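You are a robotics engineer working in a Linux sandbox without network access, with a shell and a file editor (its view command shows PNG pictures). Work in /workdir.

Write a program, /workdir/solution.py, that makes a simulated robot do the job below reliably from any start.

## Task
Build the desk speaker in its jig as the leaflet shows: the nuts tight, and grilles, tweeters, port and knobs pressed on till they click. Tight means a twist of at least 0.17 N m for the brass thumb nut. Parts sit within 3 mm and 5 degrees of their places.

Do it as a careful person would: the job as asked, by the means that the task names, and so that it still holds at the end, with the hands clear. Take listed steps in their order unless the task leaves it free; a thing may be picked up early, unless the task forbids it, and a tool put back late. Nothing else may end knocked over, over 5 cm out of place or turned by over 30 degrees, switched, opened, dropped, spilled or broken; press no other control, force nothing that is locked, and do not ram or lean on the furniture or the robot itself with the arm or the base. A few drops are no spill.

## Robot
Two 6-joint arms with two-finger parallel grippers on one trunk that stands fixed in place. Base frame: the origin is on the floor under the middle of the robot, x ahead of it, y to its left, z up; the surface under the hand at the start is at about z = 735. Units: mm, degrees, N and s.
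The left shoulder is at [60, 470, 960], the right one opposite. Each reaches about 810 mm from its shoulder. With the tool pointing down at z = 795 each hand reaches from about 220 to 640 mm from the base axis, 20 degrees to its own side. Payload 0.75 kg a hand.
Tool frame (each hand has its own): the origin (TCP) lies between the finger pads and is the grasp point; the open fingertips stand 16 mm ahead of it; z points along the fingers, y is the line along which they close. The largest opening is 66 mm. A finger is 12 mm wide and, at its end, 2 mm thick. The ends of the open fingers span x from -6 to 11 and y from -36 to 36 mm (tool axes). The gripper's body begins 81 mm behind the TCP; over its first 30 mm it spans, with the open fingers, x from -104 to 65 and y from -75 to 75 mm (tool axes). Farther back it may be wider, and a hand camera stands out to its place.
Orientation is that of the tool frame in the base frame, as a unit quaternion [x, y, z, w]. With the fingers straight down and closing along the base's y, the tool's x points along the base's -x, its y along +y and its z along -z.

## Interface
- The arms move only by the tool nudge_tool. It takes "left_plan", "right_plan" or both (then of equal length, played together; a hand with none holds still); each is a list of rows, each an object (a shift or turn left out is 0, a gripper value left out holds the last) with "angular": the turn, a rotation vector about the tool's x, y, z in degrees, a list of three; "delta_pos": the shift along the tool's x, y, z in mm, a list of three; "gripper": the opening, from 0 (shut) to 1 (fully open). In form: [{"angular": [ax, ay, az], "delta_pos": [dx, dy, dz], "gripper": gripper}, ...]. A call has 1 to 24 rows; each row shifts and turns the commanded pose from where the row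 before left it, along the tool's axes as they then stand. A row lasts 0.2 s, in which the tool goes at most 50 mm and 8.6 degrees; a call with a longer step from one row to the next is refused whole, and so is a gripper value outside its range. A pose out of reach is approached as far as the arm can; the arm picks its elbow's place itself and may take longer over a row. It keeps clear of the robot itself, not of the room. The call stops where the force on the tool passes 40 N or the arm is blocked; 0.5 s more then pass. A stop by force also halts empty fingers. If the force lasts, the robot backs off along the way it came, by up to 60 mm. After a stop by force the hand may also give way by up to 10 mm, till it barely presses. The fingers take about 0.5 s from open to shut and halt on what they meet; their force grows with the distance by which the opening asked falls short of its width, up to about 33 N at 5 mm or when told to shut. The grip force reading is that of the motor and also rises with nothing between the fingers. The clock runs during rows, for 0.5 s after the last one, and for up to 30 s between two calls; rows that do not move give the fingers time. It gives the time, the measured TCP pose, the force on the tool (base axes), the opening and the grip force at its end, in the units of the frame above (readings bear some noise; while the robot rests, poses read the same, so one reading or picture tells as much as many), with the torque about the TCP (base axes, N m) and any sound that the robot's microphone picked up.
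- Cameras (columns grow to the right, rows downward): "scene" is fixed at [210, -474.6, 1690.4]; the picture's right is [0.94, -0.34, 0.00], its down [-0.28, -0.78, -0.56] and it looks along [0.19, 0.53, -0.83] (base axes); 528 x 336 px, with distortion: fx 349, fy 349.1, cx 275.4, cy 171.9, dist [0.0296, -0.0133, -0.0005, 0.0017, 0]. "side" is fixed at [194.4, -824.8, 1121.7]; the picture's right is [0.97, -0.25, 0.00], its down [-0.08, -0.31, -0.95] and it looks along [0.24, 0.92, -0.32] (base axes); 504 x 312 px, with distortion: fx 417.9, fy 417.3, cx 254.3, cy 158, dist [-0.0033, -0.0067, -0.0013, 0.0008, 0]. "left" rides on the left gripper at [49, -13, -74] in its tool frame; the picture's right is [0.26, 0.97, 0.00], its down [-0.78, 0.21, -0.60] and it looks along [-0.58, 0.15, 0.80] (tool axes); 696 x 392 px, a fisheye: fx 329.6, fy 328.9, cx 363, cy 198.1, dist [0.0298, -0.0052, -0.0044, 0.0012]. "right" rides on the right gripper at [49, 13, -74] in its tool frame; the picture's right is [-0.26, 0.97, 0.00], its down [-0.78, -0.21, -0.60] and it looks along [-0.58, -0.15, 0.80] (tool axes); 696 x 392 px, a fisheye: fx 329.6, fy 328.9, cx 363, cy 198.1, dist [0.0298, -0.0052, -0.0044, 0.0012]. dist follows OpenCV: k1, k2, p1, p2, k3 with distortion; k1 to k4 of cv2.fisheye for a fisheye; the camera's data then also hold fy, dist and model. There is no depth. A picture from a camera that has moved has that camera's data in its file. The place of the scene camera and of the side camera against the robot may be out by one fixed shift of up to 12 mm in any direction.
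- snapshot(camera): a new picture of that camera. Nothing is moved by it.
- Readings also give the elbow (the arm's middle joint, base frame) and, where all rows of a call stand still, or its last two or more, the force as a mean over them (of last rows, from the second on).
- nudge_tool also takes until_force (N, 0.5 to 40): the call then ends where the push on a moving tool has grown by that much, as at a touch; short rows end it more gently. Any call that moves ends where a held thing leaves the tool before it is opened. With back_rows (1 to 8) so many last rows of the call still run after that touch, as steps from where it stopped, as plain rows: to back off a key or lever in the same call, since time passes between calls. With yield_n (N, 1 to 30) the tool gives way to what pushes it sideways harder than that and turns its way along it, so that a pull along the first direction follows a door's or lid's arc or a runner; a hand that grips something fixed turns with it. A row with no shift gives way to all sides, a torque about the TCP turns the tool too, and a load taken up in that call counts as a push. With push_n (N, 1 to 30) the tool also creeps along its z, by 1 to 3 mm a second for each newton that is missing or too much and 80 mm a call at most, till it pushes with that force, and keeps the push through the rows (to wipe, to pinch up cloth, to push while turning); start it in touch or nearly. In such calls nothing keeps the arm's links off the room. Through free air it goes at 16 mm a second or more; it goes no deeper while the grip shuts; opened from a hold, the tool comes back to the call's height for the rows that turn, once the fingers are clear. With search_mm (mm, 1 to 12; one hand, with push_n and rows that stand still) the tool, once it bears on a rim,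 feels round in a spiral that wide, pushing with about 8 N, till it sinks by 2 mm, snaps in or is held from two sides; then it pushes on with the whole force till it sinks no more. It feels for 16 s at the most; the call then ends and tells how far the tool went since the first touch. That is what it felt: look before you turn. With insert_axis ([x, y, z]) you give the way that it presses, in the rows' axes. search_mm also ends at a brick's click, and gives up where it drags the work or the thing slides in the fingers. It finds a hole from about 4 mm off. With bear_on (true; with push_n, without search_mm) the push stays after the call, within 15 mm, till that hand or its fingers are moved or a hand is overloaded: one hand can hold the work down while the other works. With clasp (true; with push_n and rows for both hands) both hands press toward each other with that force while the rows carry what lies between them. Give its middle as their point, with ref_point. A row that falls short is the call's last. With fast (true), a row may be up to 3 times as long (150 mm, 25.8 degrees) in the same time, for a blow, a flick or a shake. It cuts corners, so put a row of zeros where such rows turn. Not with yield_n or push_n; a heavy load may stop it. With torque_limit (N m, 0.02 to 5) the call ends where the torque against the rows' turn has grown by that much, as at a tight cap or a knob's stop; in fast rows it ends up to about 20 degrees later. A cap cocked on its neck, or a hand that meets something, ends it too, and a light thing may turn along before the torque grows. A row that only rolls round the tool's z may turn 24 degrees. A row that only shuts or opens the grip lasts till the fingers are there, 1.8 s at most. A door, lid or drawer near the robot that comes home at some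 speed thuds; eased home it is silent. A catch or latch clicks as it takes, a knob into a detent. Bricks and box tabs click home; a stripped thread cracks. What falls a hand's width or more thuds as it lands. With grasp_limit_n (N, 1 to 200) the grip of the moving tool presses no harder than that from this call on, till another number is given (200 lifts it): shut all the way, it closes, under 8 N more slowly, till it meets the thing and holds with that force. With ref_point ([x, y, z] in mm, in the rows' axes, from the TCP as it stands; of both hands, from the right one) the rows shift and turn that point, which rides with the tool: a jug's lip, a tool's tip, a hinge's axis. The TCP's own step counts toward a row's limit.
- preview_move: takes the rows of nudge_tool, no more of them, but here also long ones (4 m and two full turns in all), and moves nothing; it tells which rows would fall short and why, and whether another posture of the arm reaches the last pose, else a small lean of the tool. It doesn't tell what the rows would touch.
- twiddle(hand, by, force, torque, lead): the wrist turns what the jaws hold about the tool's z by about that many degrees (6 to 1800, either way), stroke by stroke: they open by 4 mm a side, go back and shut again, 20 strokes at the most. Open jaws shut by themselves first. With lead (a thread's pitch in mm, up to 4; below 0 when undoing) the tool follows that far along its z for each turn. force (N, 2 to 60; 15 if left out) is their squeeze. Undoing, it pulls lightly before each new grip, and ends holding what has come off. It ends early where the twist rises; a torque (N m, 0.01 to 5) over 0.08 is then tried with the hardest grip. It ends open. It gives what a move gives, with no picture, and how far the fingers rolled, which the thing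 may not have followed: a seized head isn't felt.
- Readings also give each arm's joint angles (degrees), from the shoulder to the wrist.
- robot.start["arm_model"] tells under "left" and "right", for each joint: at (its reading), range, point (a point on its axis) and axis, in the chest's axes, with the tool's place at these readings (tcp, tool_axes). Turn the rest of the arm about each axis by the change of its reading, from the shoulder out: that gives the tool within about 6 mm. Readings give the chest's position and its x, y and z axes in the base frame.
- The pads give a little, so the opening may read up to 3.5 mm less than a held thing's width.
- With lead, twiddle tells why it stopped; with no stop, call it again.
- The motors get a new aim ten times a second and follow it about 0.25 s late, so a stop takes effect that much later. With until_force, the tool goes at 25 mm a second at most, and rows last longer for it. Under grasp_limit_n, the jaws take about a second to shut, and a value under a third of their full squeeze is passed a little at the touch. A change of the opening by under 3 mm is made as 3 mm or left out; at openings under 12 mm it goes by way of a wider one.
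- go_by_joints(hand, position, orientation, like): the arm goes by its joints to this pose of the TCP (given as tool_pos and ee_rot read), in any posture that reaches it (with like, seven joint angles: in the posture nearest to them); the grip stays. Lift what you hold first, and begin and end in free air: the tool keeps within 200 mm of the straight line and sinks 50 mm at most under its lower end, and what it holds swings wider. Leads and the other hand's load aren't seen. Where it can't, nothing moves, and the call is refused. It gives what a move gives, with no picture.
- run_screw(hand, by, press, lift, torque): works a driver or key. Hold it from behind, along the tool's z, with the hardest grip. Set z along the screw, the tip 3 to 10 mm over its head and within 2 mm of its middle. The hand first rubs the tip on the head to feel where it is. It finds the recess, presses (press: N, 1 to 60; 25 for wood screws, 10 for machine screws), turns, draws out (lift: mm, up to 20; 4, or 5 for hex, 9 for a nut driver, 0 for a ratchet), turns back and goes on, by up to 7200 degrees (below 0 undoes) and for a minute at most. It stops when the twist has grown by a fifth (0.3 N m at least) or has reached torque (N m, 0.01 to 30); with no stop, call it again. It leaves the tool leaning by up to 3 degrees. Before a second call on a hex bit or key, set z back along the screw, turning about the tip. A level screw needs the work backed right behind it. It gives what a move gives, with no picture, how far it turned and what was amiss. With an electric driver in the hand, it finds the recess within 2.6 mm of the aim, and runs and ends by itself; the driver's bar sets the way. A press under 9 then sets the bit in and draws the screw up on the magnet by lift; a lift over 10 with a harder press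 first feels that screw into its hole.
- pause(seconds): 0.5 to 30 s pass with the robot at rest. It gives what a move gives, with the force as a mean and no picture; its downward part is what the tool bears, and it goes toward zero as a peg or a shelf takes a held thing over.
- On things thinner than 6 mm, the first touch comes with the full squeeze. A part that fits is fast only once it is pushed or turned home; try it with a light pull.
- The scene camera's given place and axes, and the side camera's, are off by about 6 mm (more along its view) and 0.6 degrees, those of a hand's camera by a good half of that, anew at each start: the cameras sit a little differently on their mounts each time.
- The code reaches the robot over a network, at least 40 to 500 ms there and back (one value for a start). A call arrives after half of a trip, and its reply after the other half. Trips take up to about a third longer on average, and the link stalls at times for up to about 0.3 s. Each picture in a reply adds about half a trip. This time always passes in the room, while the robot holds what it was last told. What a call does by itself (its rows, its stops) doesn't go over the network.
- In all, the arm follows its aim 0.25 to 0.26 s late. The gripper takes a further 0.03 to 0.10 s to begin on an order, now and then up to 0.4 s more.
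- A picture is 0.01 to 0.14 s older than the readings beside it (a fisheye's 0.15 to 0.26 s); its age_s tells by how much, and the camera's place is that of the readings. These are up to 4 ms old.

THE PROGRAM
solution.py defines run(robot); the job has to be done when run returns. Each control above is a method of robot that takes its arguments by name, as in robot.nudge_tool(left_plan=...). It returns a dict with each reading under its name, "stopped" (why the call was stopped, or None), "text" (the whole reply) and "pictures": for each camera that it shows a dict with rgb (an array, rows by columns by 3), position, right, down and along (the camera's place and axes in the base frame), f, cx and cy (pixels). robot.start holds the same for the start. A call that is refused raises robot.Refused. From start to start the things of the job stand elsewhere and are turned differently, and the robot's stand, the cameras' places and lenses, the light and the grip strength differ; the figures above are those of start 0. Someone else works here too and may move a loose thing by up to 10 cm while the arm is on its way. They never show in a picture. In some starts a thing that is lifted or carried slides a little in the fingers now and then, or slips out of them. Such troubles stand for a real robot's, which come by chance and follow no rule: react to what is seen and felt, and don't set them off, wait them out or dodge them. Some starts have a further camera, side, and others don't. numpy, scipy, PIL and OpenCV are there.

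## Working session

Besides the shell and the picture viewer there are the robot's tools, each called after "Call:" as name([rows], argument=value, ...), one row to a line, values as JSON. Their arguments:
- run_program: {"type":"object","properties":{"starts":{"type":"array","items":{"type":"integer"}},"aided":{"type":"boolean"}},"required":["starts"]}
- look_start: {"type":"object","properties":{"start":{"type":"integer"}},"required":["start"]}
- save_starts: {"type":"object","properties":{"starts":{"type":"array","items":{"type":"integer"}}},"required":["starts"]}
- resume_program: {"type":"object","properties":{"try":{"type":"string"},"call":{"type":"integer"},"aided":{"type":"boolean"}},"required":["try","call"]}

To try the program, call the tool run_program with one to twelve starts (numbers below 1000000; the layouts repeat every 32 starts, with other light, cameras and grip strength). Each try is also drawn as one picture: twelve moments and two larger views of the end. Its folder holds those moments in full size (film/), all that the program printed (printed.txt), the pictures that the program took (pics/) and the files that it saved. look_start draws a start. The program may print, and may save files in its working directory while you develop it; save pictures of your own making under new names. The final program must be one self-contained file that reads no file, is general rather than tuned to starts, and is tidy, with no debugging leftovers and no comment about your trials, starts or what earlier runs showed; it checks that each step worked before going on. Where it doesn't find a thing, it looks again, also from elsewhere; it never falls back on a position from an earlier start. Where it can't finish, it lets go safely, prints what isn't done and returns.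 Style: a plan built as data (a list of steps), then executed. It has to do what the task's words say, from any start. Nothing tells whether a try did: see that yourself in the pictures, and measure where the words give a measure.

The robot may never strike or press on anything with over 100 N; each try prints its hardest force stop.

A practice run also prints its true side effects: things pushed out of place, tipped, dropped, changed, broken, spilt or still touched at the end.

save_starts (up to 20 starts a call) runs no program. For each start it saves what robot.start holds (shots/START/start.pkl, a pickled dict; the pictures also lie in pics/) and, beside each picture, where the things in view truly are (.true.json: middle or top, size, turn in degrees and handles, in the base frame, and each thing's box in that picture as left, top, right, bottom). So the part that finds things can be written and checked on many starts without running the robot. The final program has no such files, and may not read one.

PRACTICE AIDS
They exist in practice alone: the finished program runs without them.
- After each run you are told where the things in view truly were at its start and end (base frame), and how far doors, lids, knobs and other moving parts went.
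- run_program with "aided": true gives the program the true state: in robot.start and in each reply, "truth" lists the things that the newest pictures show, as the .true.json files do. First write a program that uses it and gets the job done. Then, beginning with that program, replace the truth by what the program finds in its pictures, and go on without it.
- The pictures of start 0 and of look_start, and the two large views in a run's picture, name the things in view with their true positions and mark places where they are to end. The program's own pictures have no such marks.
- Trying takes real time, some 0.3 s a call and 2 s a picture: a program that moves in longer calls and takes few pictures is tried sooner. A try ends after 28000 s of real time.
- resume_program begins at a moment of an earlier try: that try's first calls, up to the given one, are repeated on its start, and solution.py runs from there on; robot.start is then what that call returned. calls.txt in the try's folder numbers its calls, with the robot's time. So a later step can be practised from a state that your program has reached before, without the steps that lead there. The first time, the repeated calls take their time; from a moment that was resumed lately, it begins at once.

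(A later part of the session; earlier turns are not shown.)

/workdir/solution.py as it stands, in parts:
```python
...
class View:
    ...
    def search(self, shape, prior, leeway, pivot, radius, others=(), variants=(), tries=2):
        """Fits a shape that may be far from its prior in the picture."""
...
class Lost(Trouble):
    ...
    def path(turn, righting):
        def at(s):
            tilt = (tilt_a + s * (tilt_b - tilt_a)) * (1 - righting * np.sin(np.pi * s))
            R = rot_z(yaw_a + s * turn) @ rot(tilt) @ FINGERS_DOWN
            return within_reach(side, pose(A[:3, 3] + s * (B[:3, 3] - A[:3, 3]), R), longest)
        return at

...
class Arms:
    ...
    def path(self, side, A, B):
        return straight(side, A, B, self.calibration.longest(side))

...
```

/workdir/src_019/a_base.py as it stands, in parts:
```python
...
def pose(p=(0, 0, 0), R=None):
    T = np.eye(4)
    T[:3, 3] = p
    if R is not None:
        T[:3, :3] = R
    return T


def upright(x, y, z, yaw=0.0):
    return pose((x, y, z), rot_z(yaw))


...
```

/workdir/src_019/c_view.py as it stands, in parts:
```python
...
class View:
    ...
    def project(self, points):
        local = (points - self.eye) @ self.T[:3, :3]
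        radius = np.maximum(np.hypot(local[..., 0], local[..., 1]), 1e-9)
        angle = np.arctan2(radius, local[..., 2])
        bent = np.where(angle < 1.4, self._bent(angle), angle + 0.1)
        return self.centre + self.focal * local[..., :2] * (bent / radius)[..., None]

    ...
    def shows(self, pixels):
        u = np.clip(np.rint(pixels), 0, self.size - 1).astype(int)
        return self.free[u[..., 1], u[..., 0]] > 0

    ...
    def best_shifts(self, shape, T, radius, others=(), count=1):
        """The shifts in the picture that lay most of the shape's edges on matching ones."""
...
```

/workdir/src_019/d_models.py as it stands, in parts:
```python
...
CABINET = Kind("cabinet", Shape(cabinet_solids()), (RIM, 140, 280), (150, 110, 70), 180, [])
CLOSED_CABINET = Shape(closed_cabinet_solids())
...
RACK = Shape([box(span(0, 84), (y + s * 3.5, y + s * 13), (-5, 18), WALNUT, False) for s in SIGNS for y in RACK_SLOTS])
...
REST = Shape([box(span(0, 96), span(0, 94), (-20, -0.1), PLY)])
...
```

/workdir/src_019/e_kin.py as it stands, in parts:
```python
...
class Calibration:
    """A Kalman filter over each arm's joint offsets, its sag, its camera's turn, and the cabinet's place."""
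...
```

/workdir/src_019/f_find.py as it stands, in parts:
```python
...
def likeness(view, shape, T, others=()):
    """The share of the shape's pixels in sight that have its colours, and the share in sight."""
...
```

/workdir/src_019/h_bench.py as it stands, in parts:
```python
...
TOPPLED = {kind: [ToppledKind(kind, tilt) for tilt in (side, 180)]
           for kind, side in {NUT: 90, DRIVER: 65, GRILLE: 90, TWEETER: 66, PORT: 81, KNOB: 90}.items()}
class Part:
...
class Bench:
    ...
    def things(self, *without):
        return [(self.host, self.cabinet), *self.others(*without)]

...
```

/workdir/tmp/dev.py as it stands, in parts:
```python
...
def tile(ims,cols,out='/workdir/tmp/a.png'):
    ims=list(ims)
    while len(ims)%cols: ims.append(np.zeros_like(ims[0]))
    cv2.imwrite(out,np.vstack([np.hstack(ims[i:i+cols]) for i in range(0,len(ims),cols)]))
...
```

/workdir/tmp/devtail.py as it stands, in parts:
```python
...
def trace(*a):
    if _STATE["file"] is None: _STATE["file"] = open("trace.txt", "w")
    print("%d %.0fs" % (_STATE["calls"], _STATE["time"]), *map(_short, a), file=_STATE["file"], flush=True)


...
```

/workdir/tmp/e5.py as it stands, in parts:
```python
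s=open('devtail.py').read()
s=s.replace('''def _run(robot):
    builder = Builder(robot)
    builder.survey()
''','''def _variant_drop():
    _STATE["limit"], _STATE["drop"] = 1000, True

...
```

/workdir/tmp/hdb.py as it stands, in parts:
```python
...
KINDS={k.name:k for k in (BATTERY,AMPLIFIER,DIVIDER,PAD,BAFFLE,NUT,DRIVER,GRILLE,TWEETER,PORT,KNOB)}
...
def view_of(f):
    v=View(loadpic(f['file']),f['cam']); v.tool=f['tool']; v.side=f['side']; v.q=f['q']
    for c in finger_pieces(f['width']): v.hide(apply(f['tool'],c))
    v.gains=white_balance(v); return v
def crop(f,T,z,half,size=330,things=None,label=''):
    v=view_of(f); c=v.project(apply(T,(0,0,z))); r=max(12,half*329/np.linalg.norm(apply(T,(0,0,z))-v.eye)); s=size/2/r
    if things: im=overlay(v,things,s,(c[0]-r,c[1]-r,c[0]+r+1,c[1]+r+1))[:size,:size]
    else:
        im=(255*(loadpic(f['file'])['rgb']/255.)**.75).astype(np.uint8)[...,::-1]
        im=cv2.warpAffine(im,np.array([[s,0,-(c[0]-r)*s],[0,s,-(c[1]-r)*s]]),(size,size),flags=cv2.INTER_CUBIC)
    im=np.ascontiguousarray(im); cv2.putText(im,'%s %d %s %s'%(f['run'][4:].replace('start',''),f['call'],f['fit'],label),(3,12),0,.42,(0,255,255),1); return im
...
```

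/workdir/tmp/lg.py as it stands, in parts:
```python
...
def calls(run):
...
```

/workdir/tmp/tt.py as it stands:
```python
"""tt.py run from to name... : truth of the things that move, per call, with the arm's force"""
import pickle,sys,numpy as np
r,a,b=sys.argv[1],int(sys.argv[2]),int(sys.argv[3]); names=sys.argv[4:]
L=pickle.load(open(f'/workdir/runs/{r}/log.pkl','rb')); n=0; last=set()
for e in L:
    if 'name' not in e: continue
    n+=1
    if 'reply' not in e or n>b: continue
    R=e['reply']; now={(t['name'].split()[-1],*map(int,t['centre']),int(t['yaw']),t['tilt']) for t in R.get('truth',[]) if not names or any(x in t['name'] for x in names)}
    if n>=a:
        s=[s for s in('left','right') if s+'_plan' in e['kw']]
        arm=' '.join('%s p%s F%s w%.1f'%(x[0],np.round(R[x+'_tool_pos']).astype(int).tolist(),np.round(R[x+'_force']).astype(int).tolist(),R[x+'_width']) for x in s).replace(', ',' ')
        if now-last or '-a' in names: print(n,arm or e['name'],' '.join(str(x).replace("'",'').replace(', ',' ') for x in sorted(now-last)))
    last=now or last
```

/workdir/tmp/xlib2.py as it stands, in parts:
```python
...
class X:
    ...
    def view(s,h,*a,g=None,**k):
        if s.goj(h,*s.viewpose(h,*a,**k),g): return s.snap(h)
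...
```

```bash
cd /workdir/tmp; cat > t73.py <<'E'
import glob,re,sys,numpy as np,collections
D=collections.defaultdict(list)
for f in sorted(sum((glob.glob(f'/workdir/runs/{n}_start*/trace.txt') for n in sys.argv[1:]),[])):
    last=None
    for l in open(f):
        w=l.replace('[',' ').replace(']',' ').split()
        if len(w)<4: continue
        if w[2]=='LEG': kind=w[3]; pitch=w[7]
        if w[2]=='DROP': kind=w[3]; pitch=w[6]
        if w[2]=='down': last=np.array(w[3:6],float)
        if w[2]=='shut' and last is not None:
            D[kind].append(np.r_[last,np.array(w[5:8],float)-last])
            if np.abs(last).max()>3.2: print(f.split('/')[3],w[0],kind,pitch,last,w[3])
for k,v in D.items(): v=np.array(v); print(k,len(v),v.mean(0).round(1),v.std(0).round(1))
E
python t73.py 017 018 019; sed -n '/^class Arms/,$p' ../src/g_arms.py
```

```text
017_start11 94 pad 24 [-3.38  0.72 -3.52] 0.00
017_start13 120 pad 24 [-2.89 -0.79 -3.27] 0.40
017_start14 166 pad 8 [3.81 2.08 3.62] 42.30
017_start21 134 nut 24 [ 3.21 -0.31  1.99] 22.70
017_start6 108 pad 8 [ 3.52  2.87 -1.26] 42.60
018_start34 139 divider 0 [ 0.41 -1.03  4.21] 5.00
018_start35 415 nut 0 [2.1  0.86 3.87] 22.80
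018_start35 471 nut 0 [1.52 0.29 3.93] 23.00
018_start35 568 nut 0 [-0.57  1.13 -3.78] 23.00
018_start39 99 battery 8 [3.09 1.09 3.59] 36.40
018_start39 137 battery 8 [ 2.66 -1.81  3.51] 36.40
018_start39 164 amplifier 20 [ 3.63 -0.86  3.75] 47.20
018_start39 210 divider 0 [-0.74 -2.55  5.67] 5.00
018_start39 234 pad 0 [3.46 0.2  5.02] 39.60
018_start39 290 pad 0 [0.65 0.55 3.43] 41.00
018_start39 319 baffle 8 [ 1.45 -1.92  4.03] 30.60
018_start41 852 grille 0 [1.76 0.12 4.67] 57.80
018_start41 964 tweeter 24 [3.15 1.02 3.99] 31.30
018_start45 863 grille 32 [3.51 0.41 0.5 ] 57.40
018_start45 950 tweeter 0 [ 0.66 -1.12  4.01] 31.20
018_start45 1010 knob 8 [ 1.68 -1.85  3.26] 19.40
018_start48 105 divider 8 [ 2.34 -1.48  3.48] 5.00
018_start48 886 knob 0 [-2.12  1.75  3.83] 19.80
019_start16 54 nut 24 [ 4.53 -0.46  2.5 ] 22.80
019_start19 160 driver 16 [-3.53 -0.11 -2.55] 49.70
019_start19 433 knob 24 [4.3  0.97 2.75] 19.40
019_start20 100 nut 0 [ 1.67 -1.64  3.64] 24.40
019_start28 411 nut 24 [4.01 0.76 2.68] 24.20
amplifier 52 [ 0.5  0.1  0.4 -0.1  0.   0.3] [1.  0.8 0.9 0.8 0.5 0.4]
pad 79 [ 0.3  0.2 -0.2  0.1 -0.2  1.6] [1.3 1.2 1.6 1.  1.  1.4]
baffle 32 [ 0.2 -0.5  0.2  0.1  0.1  0.1] [0.5 0.8 0.9 0.4 0.6 0.2]
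nut 229 [ 0.2  0.1  0.2  0.4 -0.   1.2] [0.9 0.6 1.  0.8 0.9 0.9]
divider 29 [ 0.4 -0.5  1.1  0.2  0.4  0.3] [0.7 0.8 1.5 0.6 0.9 0.3]
battery 18 [0.2 0.3 0.3 0.  0.2 0.2] [1.3 0.8 1.4 0.4 0.5 0.4]
driver 39 [ 0.2  0.1  0.2 -0.1 -0.   0.4] [1.2 0.6 1.1 0.5 0.4 0.5]
grille 40 [ 0.3  0.1  0.5 -0.2 -0.   0.6] [1.  0.8 1.2 0.9 0.6 0.5]
port 20 [ 0.1  0.1  0.4 -0.1 -0.1  0.4] [0.8 0.7 1.1 0.5 0.5 0.4]
tweeter 38 [ 0.3  0.1  0.4 -0.3 -0.2  0.3] [0.8 0.7 1.1 0.6 0.7 0.3]
knob 42 [ 0.2 -0.1  0.5 -0.2 -0.1  0.3] [0.9 0.9 1.2 0.6 0.4 0.3]
class Arms:
    """Keeps the arms' readings and commands, and takes the hands to true poses."""

    def __init__(self, robot):
        self.robot, self.reply = robot, robot.start
        self.calibration = Calibration()
        self.given = {side: inv(self.reading(side)) @ picture_pose(robot.start["pictures"][side]) for side in SIDES}
        self.aim = {side: self.reading(side) for side in SIDES}
        self.anchored = dict.fromkeys(SIDES, False)
        self.load = dict.fromkeys(SIDES, (0.0, TIP))
        self.gripped = dict.fromkeys(SIDES)
        self.snaps = 0

    def reading(self, side):
        return pose(self.reply[side + "_tool_pos"], Rotation.from_quat(self.reply[side + "_ee_rot"]).as_matrix())

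    def joints(self, side):
        return blended_joints(side, self.reply[side + "_joint angles"], self.reading(side))

    def tool(self, side):
        return self.calibration.tool(side, self.joints(side))

    def width(self, side):
        return float(self.reply[side + "_width"])

    def twist(self, side):
        """The clockwise torque about the upright that the last joint is bearing."""
        along = self.reading(side)[:3, 2]
        return float(np.dot(self.reply[side + "_torque"], along) / along[2])

    def call(self, control, **arguments):
        try:
            self.reply = getattr(self.robot, control)(**arguments)
        except self.robot.Refused as refusal:
            raise Trouble(f"{control} was refused: {refusal}") from refusal
        self.snaps += "snap" in self.reply["text"] or "click" in self.reply["text"]

    def anchor(self, side, anew=False):
        """Puts the command at a known pose after a stop has moved it. The hand has to be in free air."""
        if self.anchored[side] and self.joints(side)[4] > 0 and not anew:
            return
        q = joints_of(side, self.reading(side))
        T = chain(side, q + joint_lag(side, q, np.zeros(6)))[2]
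        position, orientation = T[:3, 3].round(1), Rotation.from_matrix(T[:3, :3]).as_quat().round(3)
        with suppress(Trouble):
            self.call("go_by_joints", hand=side, position=position.tolist(), orientation=orientation.tolist(),
                      like=np.insert(q * JOINT_SIGNS[side], 2, 0).round(1).tolist())
            self.aim[side], self.anchored[side] = pose(position, Rotation.from_quat(orientation).as_matrix()), True

    def play(self, *motions, **options):
        """Runs the hands' motions together. Tells whether all rows ran."""
        length = max(len(motion.rows) for motion in motions)
        if any(motion.fast for motion in motions):
            options["fast"] = True
        for motion in motions:
            self.aim[motion.side] = motion.rest(length - len(motion.rows)).aim
        for first in range(0, length, MOST_ROWS):
            self.call("nudge_tool", **options, **{
                motion.side + "_plan": motion.rows[first:first + MOST_ROWS] for motion in motions})
            stopped = self.reply["stopped"] or "out of reach" in self.reply["text"]
            for side in (motion.side for motion in motions):
                if stopped:
                    self.aim[side], self.anchored[side] = self.reading(side), False
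                if self.gripped[side] and (self.width(side) < 0.6 * self.gripped[side]
                                           or "left the tool" in self.reply["text"]):
                    self.unload(side)
                    raise Lost("it slipped out of the fingers")
            if stopped:
                return False
        return True

    def unload(self, side):
        self.load[side], self.gripped[side] = (0.0, TIP), None

    def path(self, side, A, B):
        return straight(side, A, B, self.calibration.longest(side))

    def follow(self, side, path, speed, opening=None, rest=0, force=NO_FORCE, point=TIP):
        runs = paced(path, speed)
        for run in runs:
            motion = Motion(self, side).through(run, force, point).rest(rest if run is runs[-1] else 0)
            if not self.play(motion if opening is None else motion.grip(opening, wait=False)):
                return False
        return True

    def go(self, side, T, speed=TRAVEL, **options):
        """Moves a hand straight to a true pose. Tells whether nothing stopped it."""
        return self.follow(side, self.path(side, self.tool(side), T), speed, **options)

    def go_both(self, goals, rest=0):
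        self.play(*[Motion(self, side).through(sum(paced(self.path(side, self.tool(side), goal), TRAVEL), [])).rest(rest)
                    for side, goal in goals.items()])

    def rise(self, side, height, speed=GENTLE, **options):
        return self.go(side, lifted(self.tool(side), height), speed, **options)

    def press(self, side, forces, point, slide=np.zeros(3)):
        """Bears down at a point of the hand, harder by stages till something snaps. Tells whether it did.

        slide: how far the hand is moved along during a stage."""
        snaps, last = self.snaps, 2.0
        for force in forces:
            here, motion = self.tool(side), Motion(self, side)
            for share in np.linspace(0, 1, int((force - last) / 2.5 + np.linalg.norm(slide) / 2) + 2)[1:]:
                motion.to(shifted(here, share * slide), -(last + share * (force - last)) * UP, point)
            ran, last = self.play(motion.rest(2)), force
            trace("press", force, twist_between(here, self.tool(side), apply(here, point)), self.reply[side + "_force"])
            if self.snaps > snaps or not ran:
                break
        if ran:
            here, motion = self.tool(side), Motion(self, side)
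            for force in np.linspace(last, 0, int(last / 5) + 2)[1:]:
                motion.to(here, -force * UP, point)
            self.play(motion.rest(1))
        return self.snaps > snaps

    def snapshot(self, side):
        """A picture of a hand's camera. The hand has to be at rest."""
        try:
            return self.robot.snapshot(camera=side)["pictures"][side]
        except self.robot.Refused as refusal:
            raise Trouble(f"no picture: {refusal}") from refusal

    def look(self, side, picture=None):
        return HandView(self.calibration, side, picture or self.snapshot(side), self.given[side], self.width(side))


class HandView(View):
    """A picture with the joint readings that it was taken at, and with the fingers masked."""

    def __init__(self, calibration, side, picture, given, width):
        self.side, self.q = side, joints_of(side, picture_pose(picture) @ inv(given))
        super().__init__(picture, calibration.camera(side, self.q))
        self.tool = calibration.tool(side, self.q)
        for corners in finger_pieces(width):
            self.hide(apply(self.tool, corners))
        self.gains = white_balance(self)

    def recalibrate(self, calibration):
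        self.T, self.tool = calibration.camera(self.side, self.q), calibration.tool(self.side, self.q)
```

```bash
cd /workdir/tmp; cp ../solution.py sol019.py; cat > replay.py <<'E'
"""replay.py RUN_startN solfile : replays a run; saves the bench at every stray look"""
import sys,pickle,glob,os,json,re,cv2,numpy as np
run=sys.argv[1]; os.makedirs('/tmp/rp'+run,exist_ok=True); src=open(sys.argv[2]).read(); os.chdir('/tmp/rp'+run)
G={'__name__':'sol'}; exec(compile(src,'sol','exec'),G)
L=pickle.load(open(f'/workdir/runs/{run}/log.pkl','rb'))
files=sorted((f for f in glob.glob(f'/workdir/runs/{run}/pics/*.png') if not os.path.basename(f).startswith('000')),key=lambda f:int(os.path.basename(f).split('_')[0]))
rgb=lambda f: cv2.imread(f)[...,::-1].copy()
tilts={int(l.split()[0]):int(re.search(r'\] \((\d+) ',l)[1]) for l in open(f'/workdir/runs/{run}/trace.txt') if ' look for ' in l and 'None' not in l}
fits={e['call']:e for e in L if e.get('fit')=='stray'}
class Robot:
    class Refused(Exception): pass
    def __init__(s):
        s.start=L[0]['start']; s.calls=[e for e in L if 'name' in e]; s.n=0; s.k=0; s.truth=s.start.get('truth')
        for c,p in s.start['pictures'].items(): p['rgb']=rgb(f'/workdir/runs/{run}/pics/000_{c}.png')
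    def __getattr__(s,name):
        def call(**kw):
            e=s.calls[s.n]; s.n+=1
            if e['name']!=name: raise RuntimeError(f'diverged at {s.n}')
            if 'refused' in e: raise s.Refused(e['refused'])
            r=dict(e['reply']); s.truth=r.get('truth',s.truth)
            if name=='snapshot':
                s.file=files[s.k]; s.k+=1; r['pictures']={c:dict(p,rgb=rgb(s.file)) for c,p in r['pictures'].items()}
            else: s.last=r
            return r
        return call
R=Robot(); OUT=[]
def stub(self,view,kind,near,reach):
    c=R.n; e=fits[c]
    OUT.append(dict(run=run,call=c,kind=kind.name,near=near,reach=reach,file=R.file,cam=view.T,tool=view.tool,side=view.side,q=view.q,width=R.last[view.side+'_width'],
        truth=R.truth,cal=self.calibration.x.copy(),cabinet=self.cabinet,closed=self.host is G['CLOSED_CABINET'],parts=[(p.kind.name,p.kind.tilt,p.T,p.fitted) for p in self.parts],
        fixtures=[('RACK' if s is G['RACK'] else 'REST',T) for s,T in self.fixtures],got=(tilts[c],e['poses'][0]) if e['poses'] else None))
    if not e['poses']: return None
    return G['Part']([k for k in [kind]+G['TOPPLED'].get(kind,[]) if k.tilt==tilts[c]][0],e['poses'][0])
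G['Bench'].find_stray=stub; G['trace_fit']=lambda *a:None
G['run'](R)
pickle.dump(OUT,open(f'/workdir/tmp/stray_{run}.pkl','wb')); print(run,len(OUT),'of',len(fits))
E
export OMP_NUM_THREADS=1 OPENBLAS_NUM_THREADS=1; time (for s in 4 7 17 23 26 9 19 28; do echo 019_start$s; done | xargs -P2 -I{} sh -c 'python replay.py {} sol019.py 2>&1 | tail -1')
```

```text
019_start7 94 of 94
019_start4 84 of 84
019_start17 83 of 83
019_start23 81 of 81
019_start26 53 of 53
019_start9 4 of 4
019_start28 4 of 4
019_start19 4 of 4
real	5m19.108s
user	10m22.773s
sys	0m3.126s
```

```bash
cd /workdir/tmp; python tt.py 019_start17 70 101 grille | cut -c1-100; python tt.py 019_start26 70 82 grille | tail -2 | cut -c1-100; cat > sdb.py <<'E'
from hdb import *
S=[e for f in sorted(glob.glob('/workdir/tmp/stray_019*.pkl')) for e in pickle.load(open(f,'rb'))]
def get(s,c): return [e for e in S if e['run'].endswith('start%d'%s) and e['call']==c][0]
def lying(name,tilt): k=KINDS[name.split()[-1]]; return [x for x in [k]+TOPPLED.get(k,[]) if x.tilt==tilt][0] if tilt else k
def bench_of(e):
    c=Calibration(); c.x[:]=e['cal']; b=Bench(c); b.host=CLOSED_CABINET if e['closed'] else CABINET.shape
    b.fixtures=[({'RACK':RACK,'REST':REST}[n],T) for n,T in e['fixtures']]
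    for n,t,T,f in e['parts']: b.parts.append(Part(lying(n,t),T)); b.parts[-1].fitted=f
    return b
def cr(s,c,p,z=8,half=32,size=260,things=None):
    e=get(s,c); e['fit']=e['kind']; return crop(e,pose((*p,735)),z,half,size,things)
E
cat > s2.py <<'E'
from sdb import *
tile([cr(17,76,(430,13),half=40),cr(17,79,(430,13),half=40),cr(17,98,(341,103),half=40),cr(17,101,(341,103),half=40),cr(26,79,(308,57),half=40),cr(26,82,(308,57),half=40),
cr(23,287,(242,-11),half=20),cr(23,290,(242,-11),half=20),cr(23,313,(320,-139),half=20),cr(23,334,(317,-138),half=20),cr(4,54,(305,-10),half=20),cr(4,92,(284,-150),half=20),
cr(4,125,(322,-48),22,40),cr(4,198,(322,-48),22,40),cr(17,332,(431,41),18,40),cr(23,353,(313,18),18,40),cr(26,276,(358,-103),18,40),cr(26,299,(321,-137),18,40),
cr(4,274,(385,-39),20,45),cr(17,37,(426,11),20,45),cr(17,267,(350,10),12,28),cr(17,289,(346,206),12,28),cr(23,223,(272,-65),12,28),cr(23,245,(313,-134),12,28)],6)
E
python s2.py
```

```text
70 r p[415 24 828] F[-4 -8 3] w57.8 (grille 424 20 812 79 64)
71 r p[416 24 815] F[-3 -6 3] w57.8 (grille 425 19 800 79 65)
72 r p[416 25 815] F[-3 -8 3] w66.1 (grille 427 19 742 66 0)
86 l p[424 25 752] F[-1 -1 1] w57.4 (grille 428 20 743 65 0)
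87 l p[424 25 774] F[4 -6 -6] w57.4 (grille 429 20 766 65 0)
88 l p[426 25 859] F[1 0 -5] w57.4 (grille 430 20 851 66 0)
89 l p[376 84 869] F[-6 8 0] w57.4 (grille 375 84 856 7 41)
90 l p[331 148 869] F[4 -10 -4] w57.4 (grille 338 152 863 -37 82)
91 l p[332 148 789] F[-2 5 3] w57.4 (grille 339 152 783 -36 82)
92 l p[331 149 779] F[-1 3 2] w57.4 (grille 338 153 773 -36 82)
93 l p[331 148 775] F[-2 6 3] w57.4 (grille 338 153 768 -36 82)
94 l p[332 148 774] F[0 1 2] w57.4 (grille 339 153 767 -36 82)
95 l p[333 147 800] F[5 -8 -5] w64.6 (grille 335 110 742 43 180)
74 r p[338 65 814] F[-3 -9 4] w57.2 (grille 355 58 803 96 71)
75 r p[338 65 814] F[1 2 0] w65.9 (grille 306 58 742 72 180)
```

View /workdir/tmp/a.png

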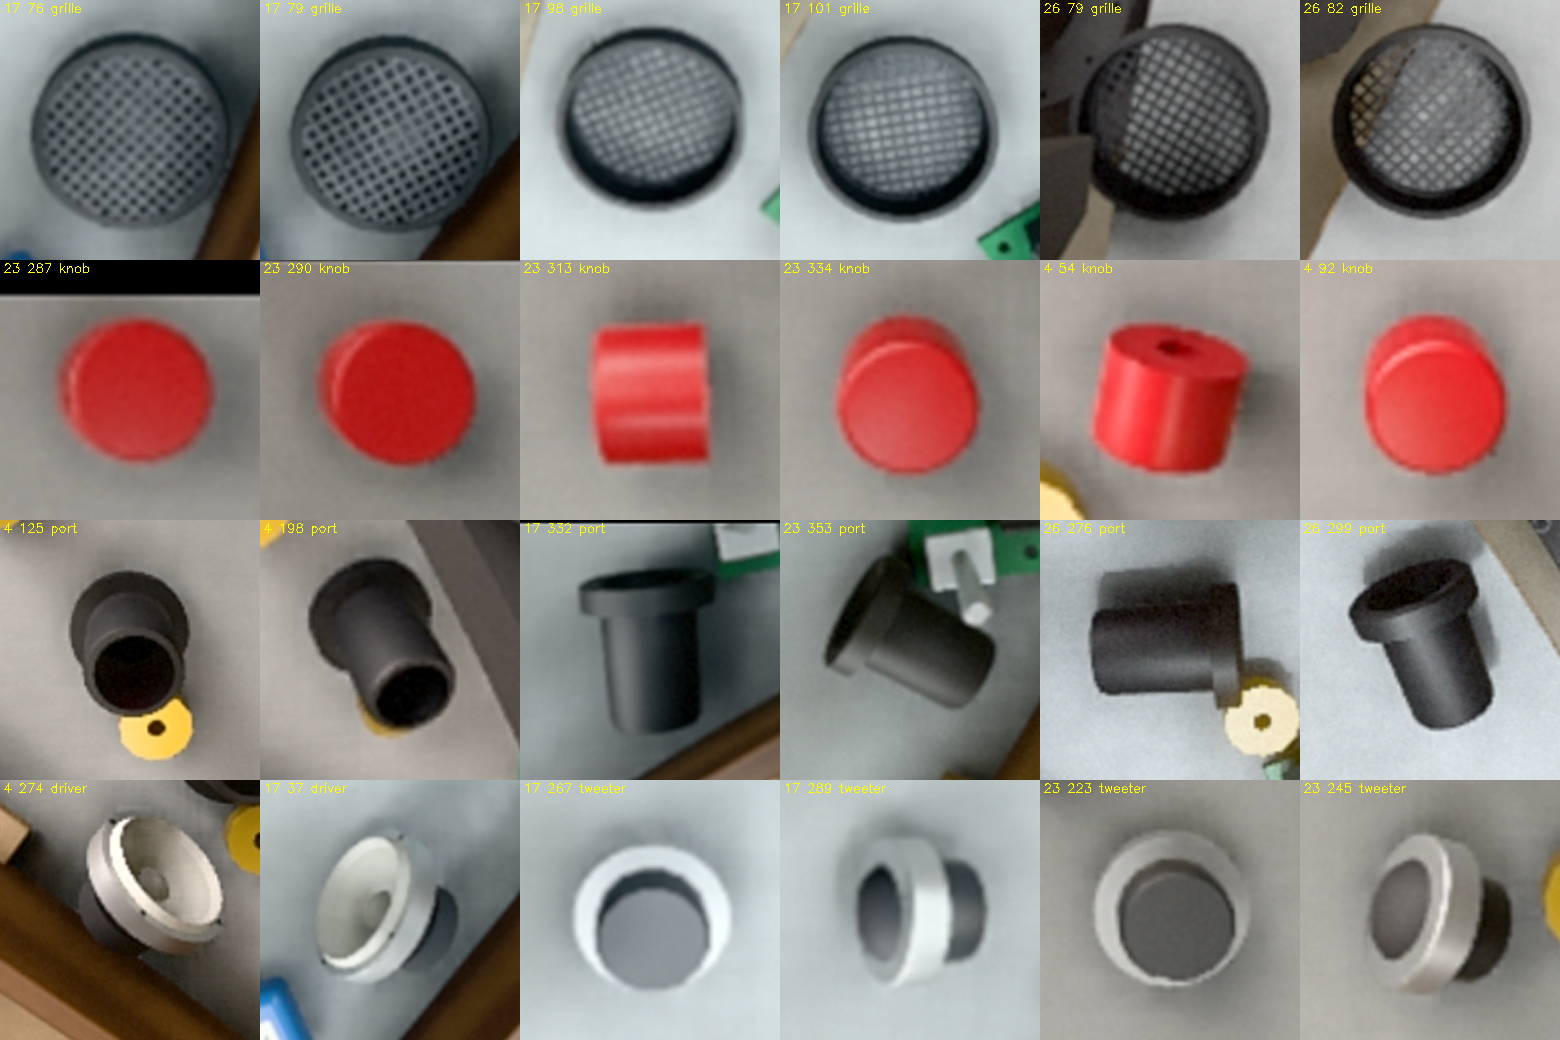

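```bash
cd /workdir/tmp; cat >> sdb.py <<'E'
# start, first call, last call, kind, tilt, xy
EP=[(4,45,65,'knob',90,(305,-10)),(4,89,92,'knob',0,(284,-150)),(4,108,241,'port',180,(322,-48)),(4,257,380,'driver',65,(380,-39)),
(7,34,183,'driver',0,(391,18)),(17,34,37,'driver',65,(426,11)),(17,57,60,'driver',0,(371,-197)),(17,76,79,'grille',0,(430,13)),(17,98,101,'grille',180,(340,102)),
(17,118,247,'knob',None,(0,0)),(17,264,267,'tweeter',180,(350,11)),(17,286,289,'tweeter',66,(346,207)),(17,305,312,'tweeter',0,(343,183)),(17,329,440,'port',81,(431,41)),
(23,36,199,'nut',35,(337,-61)),(23,220,223,'tweeter',180,(272,-65)),(23,242,245,'tweeter',66,(313,-133)),(23,260,267,'tweeter',0,(267,-157)),(23,281,290,'knob',0,(242,-11)),(23,305,313,'knob',90,(320,-139)),(23,330,334,'knob',0,(317,-138)),(23,349,420,'port',81,(313,18)),
(26,35,62,'driver',0,(432,59)),(26,79,82,'grille',180,(307,58)),(26,100,109,'tweeter',0,(394,51)),(26,125,195,'nut',0,(361,-63)),(26,212,230,'knob',90,(319,286)),(26,249,253,'knob',0,(391,120)),(26,270,276,'port',81,(358,-104)),(26,296,299,'port',81,(321,-137)),(26,315,320,'port',0,(341,-122)),
(9,25,37,'amplifier',0,(599,72)),(19,31,40,'amplifier',0,(359,236)),(28,49,52,'amplifier',0,(376,61))]
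def cases(most=8):
    for s,a,b,k,t,xy in EP:
        es=[e for e in S if e['run'].endswith('start%d'%s) and a<=e['call']<=b and e['kind']==k]
        near=[e for e in es if np.abs(e['near'][:2]-xy).max()<e['reach']]
        for e in near[:most]+[e for e in es if not any(e is n for n in near)][:2]: yield s,e,KINDS[k],t,np.array(xy,float),any(e is n for n in near)
E
cat > s3.py <<'E'
from sdb import *
for s,e,kind,t,xy,near in cases(5):
    if not near or t in(None,35) or not kind.round: continue
    v=view_of(e); b=bench_of(e); things=b.things(); L=lying(kind.name,t); best=None
    if not v.shows(v.project(np.array([[*xy,745.]])))[0]: continue
    out=''
    for zl in (1.5,5):
        starts=[upright(*xy,735,y) for y in range(0,1 if L.round else 360,15)]
        starts.sort(key=lambda T:-max([x[0] for x in v.best_shifts(L.shape,T,16,())],default=0))
        fits=[v.search(L.shape,T,[8,8,zl,.3,.3,.01 if L.round else 10],None,16,()) for T in starts[:4]]
        f=max(fits,key=lambda f:f.share*likeness(v,L.shape,f.T)[0]); like,ins=likeness(v,L.shape,f.T,things)
        out+=' | sh %.2f n%3d like %.2f in %.2f z%5.1f'%(f.share,f.count,like,ins,f.T[2,3]-735)
    print('%2d %3d %-8s%3d d%3d'%(s,e['call'],kind.name,t,np.linalg.norm(v.eye-f.T[:3,3])),out)
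E
time python s3.py
```

```text
 4  45 knob     90 d268  | sh 0.76 n 53 like 0.55 in 0.87 z -0.9 | sh 0.76 n 53 like 0.55 in 0.87 z -3.6
 4  51 knob     90 d251  | sh 0.87 n 72 like 0.80 in 1.00 z  1.7 | sh 0.86 n 71 like 0.79 in 1.00 z  4.6
 4  54 knob     90 d195  | sh 0.79 n 65 like 0.85 in 1.00 z  2.2 | sh 0.82 n 67 like 0.85 in 1.00 z  3.7
 4  62 knob     90 d251  | sh 0.82 n 68 like 0.65 in 1.00 z  1.1 | sh 0.88 n 73 like 0.65 in 1.00 z  5.1
 4  89 knob      0 d249  | sh 0.95 n 77 like 0.89 in 1.00 z  1.9 | sh 0.95 n 77 like 0.89 in 1.00 z  3.9
 4  92 knob      0 d193  | sh 0.98 n 79 like 0.89 in 1.00 z  2.8 | sh 0.96 n 78 like 0.89 in 1.00 z  3.6
 4 108 port    180 d263  | sh 0.48 n102 like 0.83 in 0.95 z -0.4 | sh 0.48 n102 like 0.83 in 0.95 z -0.5
 4 114 port    180 d263  | sh 0.63 n142 like 0.74 in 1.00 z -0.4 | sh 0.63 n143 like 0.74 in 1.00 z -0.7
 4 121 port    180 d284  | sh 0.81 n189 like 0.81 in 1.00 z  0.1 | sh 0.80 n188 like 0.81 in 1.00 z  0.0
 4 257 driver   65 d254  | sh 0.74 n198 like 0.85 in 1.00 z -0.3 | sh 0.71 n189 like 0.85 in 1.00 z -0.8
 4 260 driver   65 d250  | sh 0.80 n129 like 0.85 in 0.73 z  0.6 | sh 0.78 n127 like 0.85 in 0.73 z  1.1
 4 263 driver   65 d276  | sh 0.85 n234 like 0.69 in 1.00 z -0.7 | sh 0.84 n232 like 0.69 in 1.00 z -1.1
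 4 267 driver   65 d286  | sh 0.89 n 68 like 0.84 in 0.45 z -2.6 | sh 0.92 n 71 like 0.84 in 0.47 z -5.2
 4 270 driver   65 d303  | sh 0.81 n229 like 0.68 in 1.00 z -0.8 | sh 0.81 n229 like 0.67 in 1.00 z -2.6
 7  34 driver    0 d261  | sh 0.84 n206 like 0.97 in 1.00 z -1.3 | sh 0.84 n205 like 0.97 in 1.00 z -1.6
 7  37 driver    0 d212  | sh 0.85 n208 like 0.97 in 1.00 z -0.9 | sh 0.85 n209 like 0.97 in 1.00 z -1.0
 7  40 driver    0 d268  | sh 0.90 n220 like 0.97 in 1.00 z -1.5 | sh 0.90 n220 like 0.97 in 1.00 z -1.9
 7  43 driver    0 d217  | sh 0.84 n205 like 0.98 in 1.00 z -1.0 | sh 0.84 n207 like 0.98 in 1.00 z -1.1
 7  46 driver    0 d279  | sh 0.80 n202 like 0.98 in 1.00 z -0.4 | sh 0.79 n199 like 0.98 in 1.00 z -0.6
17  34 driver   65 d260  | sh 0.73 n196 like 0.91 in 1.00 z  1.6 | sh 0.75 n199 like 0.91 in 1.00 z  2.5
17  37 driver   65 d227  | sh 0.73 n203 like 0.87 in 1.00 z  1.5 | sh 0.73 n202 like 0.87 in 1.00 z  1.7
17  57 driver    0 d264  | sh 0.79 n195 like 1.00 in 1.00 z -0.3 | sh 0.79 n195 like 1.00 in 1.00 z -0.4
17  60 driver    0 d216  | sh 0.81 n198 like 1.00 in 1.00 z  0.1 | sh 0.81 n198 like 1.00 in 1.00 z  0.1
17  76 grille    0 d256  | sh 0.81 n150 like 0.97 in 1.00 z  5.1 | sh 0.81 n149 like 0.96 in 1.00 z  6.9
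17  79 grille    0 d218  | sh 0.64 n117 like 0.95 in 1.00 z  4.7 | sh 0.62 n112 like 0.95 in 1.00 z  6.5
17  98 grille  180 d283  | sh 0.96 n132 like 0.87 in 1.00 z -6.2 | sh 0.95 n124 like 0.87 in 1.00 z -7.7
17 101 grille  180 d218  | sh 0.95 n128 like 0.88 in 1.00 z -3.5 | sh 0.96 n129 like 0.88 in 1.00 z -3.7
17 264 tweeter 180 d263  | sh 0.72 n131 like 0.87 in 1.00 z  2.4 | sh 0.71 n128 like 0.87 in 1.00 z  6.9
17 267 tweeter 180 d207  | sh 0.75 n137 like 0.78 in 1.00 z  2.6 | sh 0.75 n137 like 0.77 in 1.00 z  3.5
17 286 tweeter  66 d271  | sh 0.61 n106 like 0.86 in 1.00 z -0.5 | sh 0.75 n121 like 0.86 in 1.00 z-10.1
17 289 tweeter  66 d221  | sh 0.56 n 97 like 0.86 in 1.00 z -1.9 | sh 0.75 n115 like 0.87 in 1.00 z -8.8
17 309 tweeter   0 d272  | sh 0.82 n123 like 0.98 in 1.00 z -4.4 | sh 0.84 n126 like 0.99 in 1.00 z -8.9
17 312 tweeter   0 d213  | sh 0.80 n119 like 0.99 in 1.00 z -6.9 | sh 0.83 n124 like 0.99 in 1.00 z -9.5
17 329 port     81 d252  | sh 0.67 n170 like 0.74 in 1.00 z  0.6 | sh 0.70 n177 like 0.74 in 1.00 z  3.6
17 332 port     81 d257  | sh 0.67 n169 like 0.76 in 1.00 z  0.5 | sh 0.74 n187 like 0.76 in 1.00 z  4.6
17 335 port     81 d278  | sh 0.59 n143 like 0.79 in 1.00 z -1.7 | sh 0.58 n138 like 0.79 in 1.00 z -3.5
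17 338 port     81 d252  | sh 0.66 n164 like 0.74 in 1.00 z  0.4 | sh 0.75 n185 like 0.74 in 1.00 z  6.2
17 341 port     81 d287  | sh 0.67 n159 like 0.77 in 1.00 z -2.0 | sh 0.67 n152 like 0.76 in 1.00 z -5.3
23 223 tweeter 180 d202  | sh 0.81 n152 like 0.90 in 1.00 z  1.9 | sh 0.80 n151 like 0.90 in 1.00 z  2.6
23 242 tweeter  66 d262  | sh 0.81 n142 like 0.95 in 1.00 z -0.0 | sh 0.82 n143 like 0.95 in 1.00 z -0.0
23 245 tweeter  66 d207  | sh 0.77 n134 like 0.95 in 1.00 z  0.5 | sh 0.78 n136 like 0.95 in 1.00 z  0.9
23 264 tweeter   0 d263  | sh 0.77 n115 like 0.98 in 1.00 z  0.2 | sh 0.79 n118 like 0.98 in 1.00 z  0.4
23 267 tweeter   0 d200  | sh 0.77 n114 like 0.97 in 1.00 z  0.7 | sh 0.81 n120 like 0.97 in 1.00 z  1.5
23 287 knob      0 d249  | sh 0.94 n 74 like 0.94 in 1.00 z  2.0 | sh 0.95 n 75 like 0.94 in 1.00 z  3.9
23 290 knob      0 d194  | sh 0.91 n 72 like 0.95 in 1.00 z  1.7 | sh 0.91 n 72 like 0.95 in 1.00 z  2.2
23 310 knob     90 d256  | sh 0.86 n 71 like 0.69 in 1.00 z  0.4 | sh 0.84 n 70 like 0.69 in 1.00 z  0.9
23 313 knob     90 d198  | sh 0.79 n 49 like 0.67 in 1.00 z  1.4 | sh 0.81 n 50 like 0.66 in 1.00 z  2.0
23 331 knob      0 d255  | sh 0.96 n 79 like 0.91 in 1.00 z  2.0 | sh 0.96 n 78 like 0.90 in 1.00 z  4.1
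23 334 knob      0 d194  | sh 0.96 n 78 like 0.89 in 1.00 z  2.8 | sh 0.96 n 78 like 0.89 in 1.00 z  3.5
23 349 port     81 d271  | sh 0.88 n120 like 0.73 in 0.83 z -0.5 | sh 0.88 n120 like 0.74 in 0.84 z -0.8
23 353 port     81 d219  | sh 0.56 n140 like 0.83 in 0.99 z -1.9 | sh 0.60 n145 like 0.83 in 0.99 z -2.9
23 357 port     81 d269  | sh 0.65 n 78 like 0.81 in 0.46 z  0.4 | sh 0.64 n 76 like 0.81 in 0.46 z  1.1
23 360 port     81 d266  | sh 0.71 n179 like 0.84 in 1.00 z -0.4 | sh 0.67 n169 like 0.83 in 1.00 z -0.0
23 364 port     81 d218  | sh 0.60 n150 like 0.82 in 1.00 z -1.8 | sh 0.63 n152 like 0.81 in 1.00 z -3.2
26  35 driver    0 d257  | sh 0.75 n185 like 0.95 in 0.99 z -0.7 | sh 0.75 n185 like 0.95 in 0.99 z -0.9
26  38 driver    0 d251  | sh 0.96 n218 like 0.92 in 0.99 z -1.6 | sh 0.96 n220 like 0.92 in 0.99 z -1.8
26  41 driver    0 d211  | sh 0.82 n200 like 0.93 in 1.00 z -0.2 | sh 0.82 n200 like 0.93 in 1.00 z -0.2
26  44 driver    0 d284  | sh 0.82 n220 like 0.94 in 1.00 z  0.7 | sh 0.83 n222 like 0.94 in 1.00 z  1.0
26  47 driver    0 d218  | sh 0.76 n182 like 0.94 in 1.00 z  0.1 | sh 0.76 n182 like 0.93 in 1.00 z  0.2
26  79 grille  180 d266  | sh 0.71 n121 like 0.91 in 0.95 z  1.3 | sh 0.78 n105 like 0.91 in 0.96 z -7.2
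26  82 grille  180 d211  | sh 0.92 n164 like 0.84 in 1.00 z  2.0 | sh 0.72 n 99 like 0.83 in 1.00 z -1.6
26 100 tweeter   0 d248  | sh 0.39 n 58 like 0.88 in 1.00 z -0.9 | sh 0.38 n 57 like 0.88 in 1.00 z  9.9
26 103 tweeter   0 d260  | sh 0.37 n 55 like 0.73 in 1.00 z  0.1 | sh 0.41 n 60 like 0.71 in 1.00 z -8.5
26 106 tweeter   0 d275  | sh 0.45 n 74 like 0.88 in 1.00 z  0.2 | sh 0.49 n 80 like 0.90 in 1.00 z  8.5
26 109 tweeter   0 d198  | sh 0.59 n 87 like 0.90 in 1.00 z  2.8 | sh 0.63 n 93 like 0.90 in 1.00 z  5.6
26 125 nut       0 d254  | sh 0.93 n 91 like 0.67 in 1.00 z  1.6 | sh 0.93 n 91 like 0.66 in 1.00 z  3.0
26 128 nut       0 d196  | sh 0.95 n 92 like 0.50 in 1.00 z  2.3 | sh 0.94 n 91 like 0.50 in 1.00 z  3.2
26 131 nut       0 d251  | sh 0.96 n 92 like 0.96 in 1.00 z  0.1 | sh 0.96 n 92 like 0.96 in 1.00 z  0.1
26 134 nut       0 d199  | sh 0.95 n 92 like 0.47 in 1.00 z  1.7 | sh 0.95 n 92 like 0.48 in 1.00 z  2.3
26 137 nut       0 d274  | sh 0.95 n 94 like 0.47 in 1.00 z  1.3 | sh 0.95 n 94 like 0.47 in 1.00 z  2.8
26 227 knob     90 d251  | sh 0.83 n 68 like 0.78 in 1.00 z  0.2 | sh 0.84 n 69 like 0.78 in 1.00 z  0.7
26 230 knob     90 d196  | sh 0.66 n 55 like 0.78 in 1.00 z  1.6 | sh 0.67 n 56 like 0.78 in 1.00 z  2.9
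26 250 knob      0 d254  | sh 0.98 n 79 like 0.89 in 1.00 z  0.6 | sh 0.99 n 80 like 0.89 in 1.00 z  1.3
26 253 knob      0 d193  | sh 0.96 n 77 like 0.90 in 1.00 z  2.1 | sh 0.96 n 77 like 0.90 in 1.00 z  2.9
26 270 port     81 d267  | sh 0.65 n153 like 0.80 in 1.00 z  0.2 | sh 0.66 n155 like 0.80 in 1.00 z  1.0
26 273 port     81 d258  | sh 0.70 n147 like 0.79 in 0.97 z  0.9 | sh 0.69 n142 like 0.79 in 0.97 z  1.8
26 276 port     81 d220  | sh 0.74 n188 like 0.81 in 1.00 z -0.0 | sh 0.75 n192 like 0.81 in 1.00 z -0.0
26 296 port     81 d258  | sh 0.83 n209 like 0.84 in 1.00 z -0.9 | sh 0.84 n207 like 0.84 in 1.00 z -2.1
26 299 port     81 d220  | sh 0.85 n210 like 0.85 in 1.00 z -1.7 | sh 0.80 n192 like 0.85 in 1.00 z -2.6
26 317 port      0 d263  | sh 0.79 n142 like 0.92 in 1.00 z -1.5 | sh 0.79 n142 like 0.92 in 1.00 z -1.9
26 320 port      0 d206  | sh 0.83 n147 like 0.92 in 1.00 z -1.0 | sh 0.83 n147 like 0.92 in 1.00 z -1.0
real	0m20.550s
user	0m20.526s
sys	0m0.171s
```

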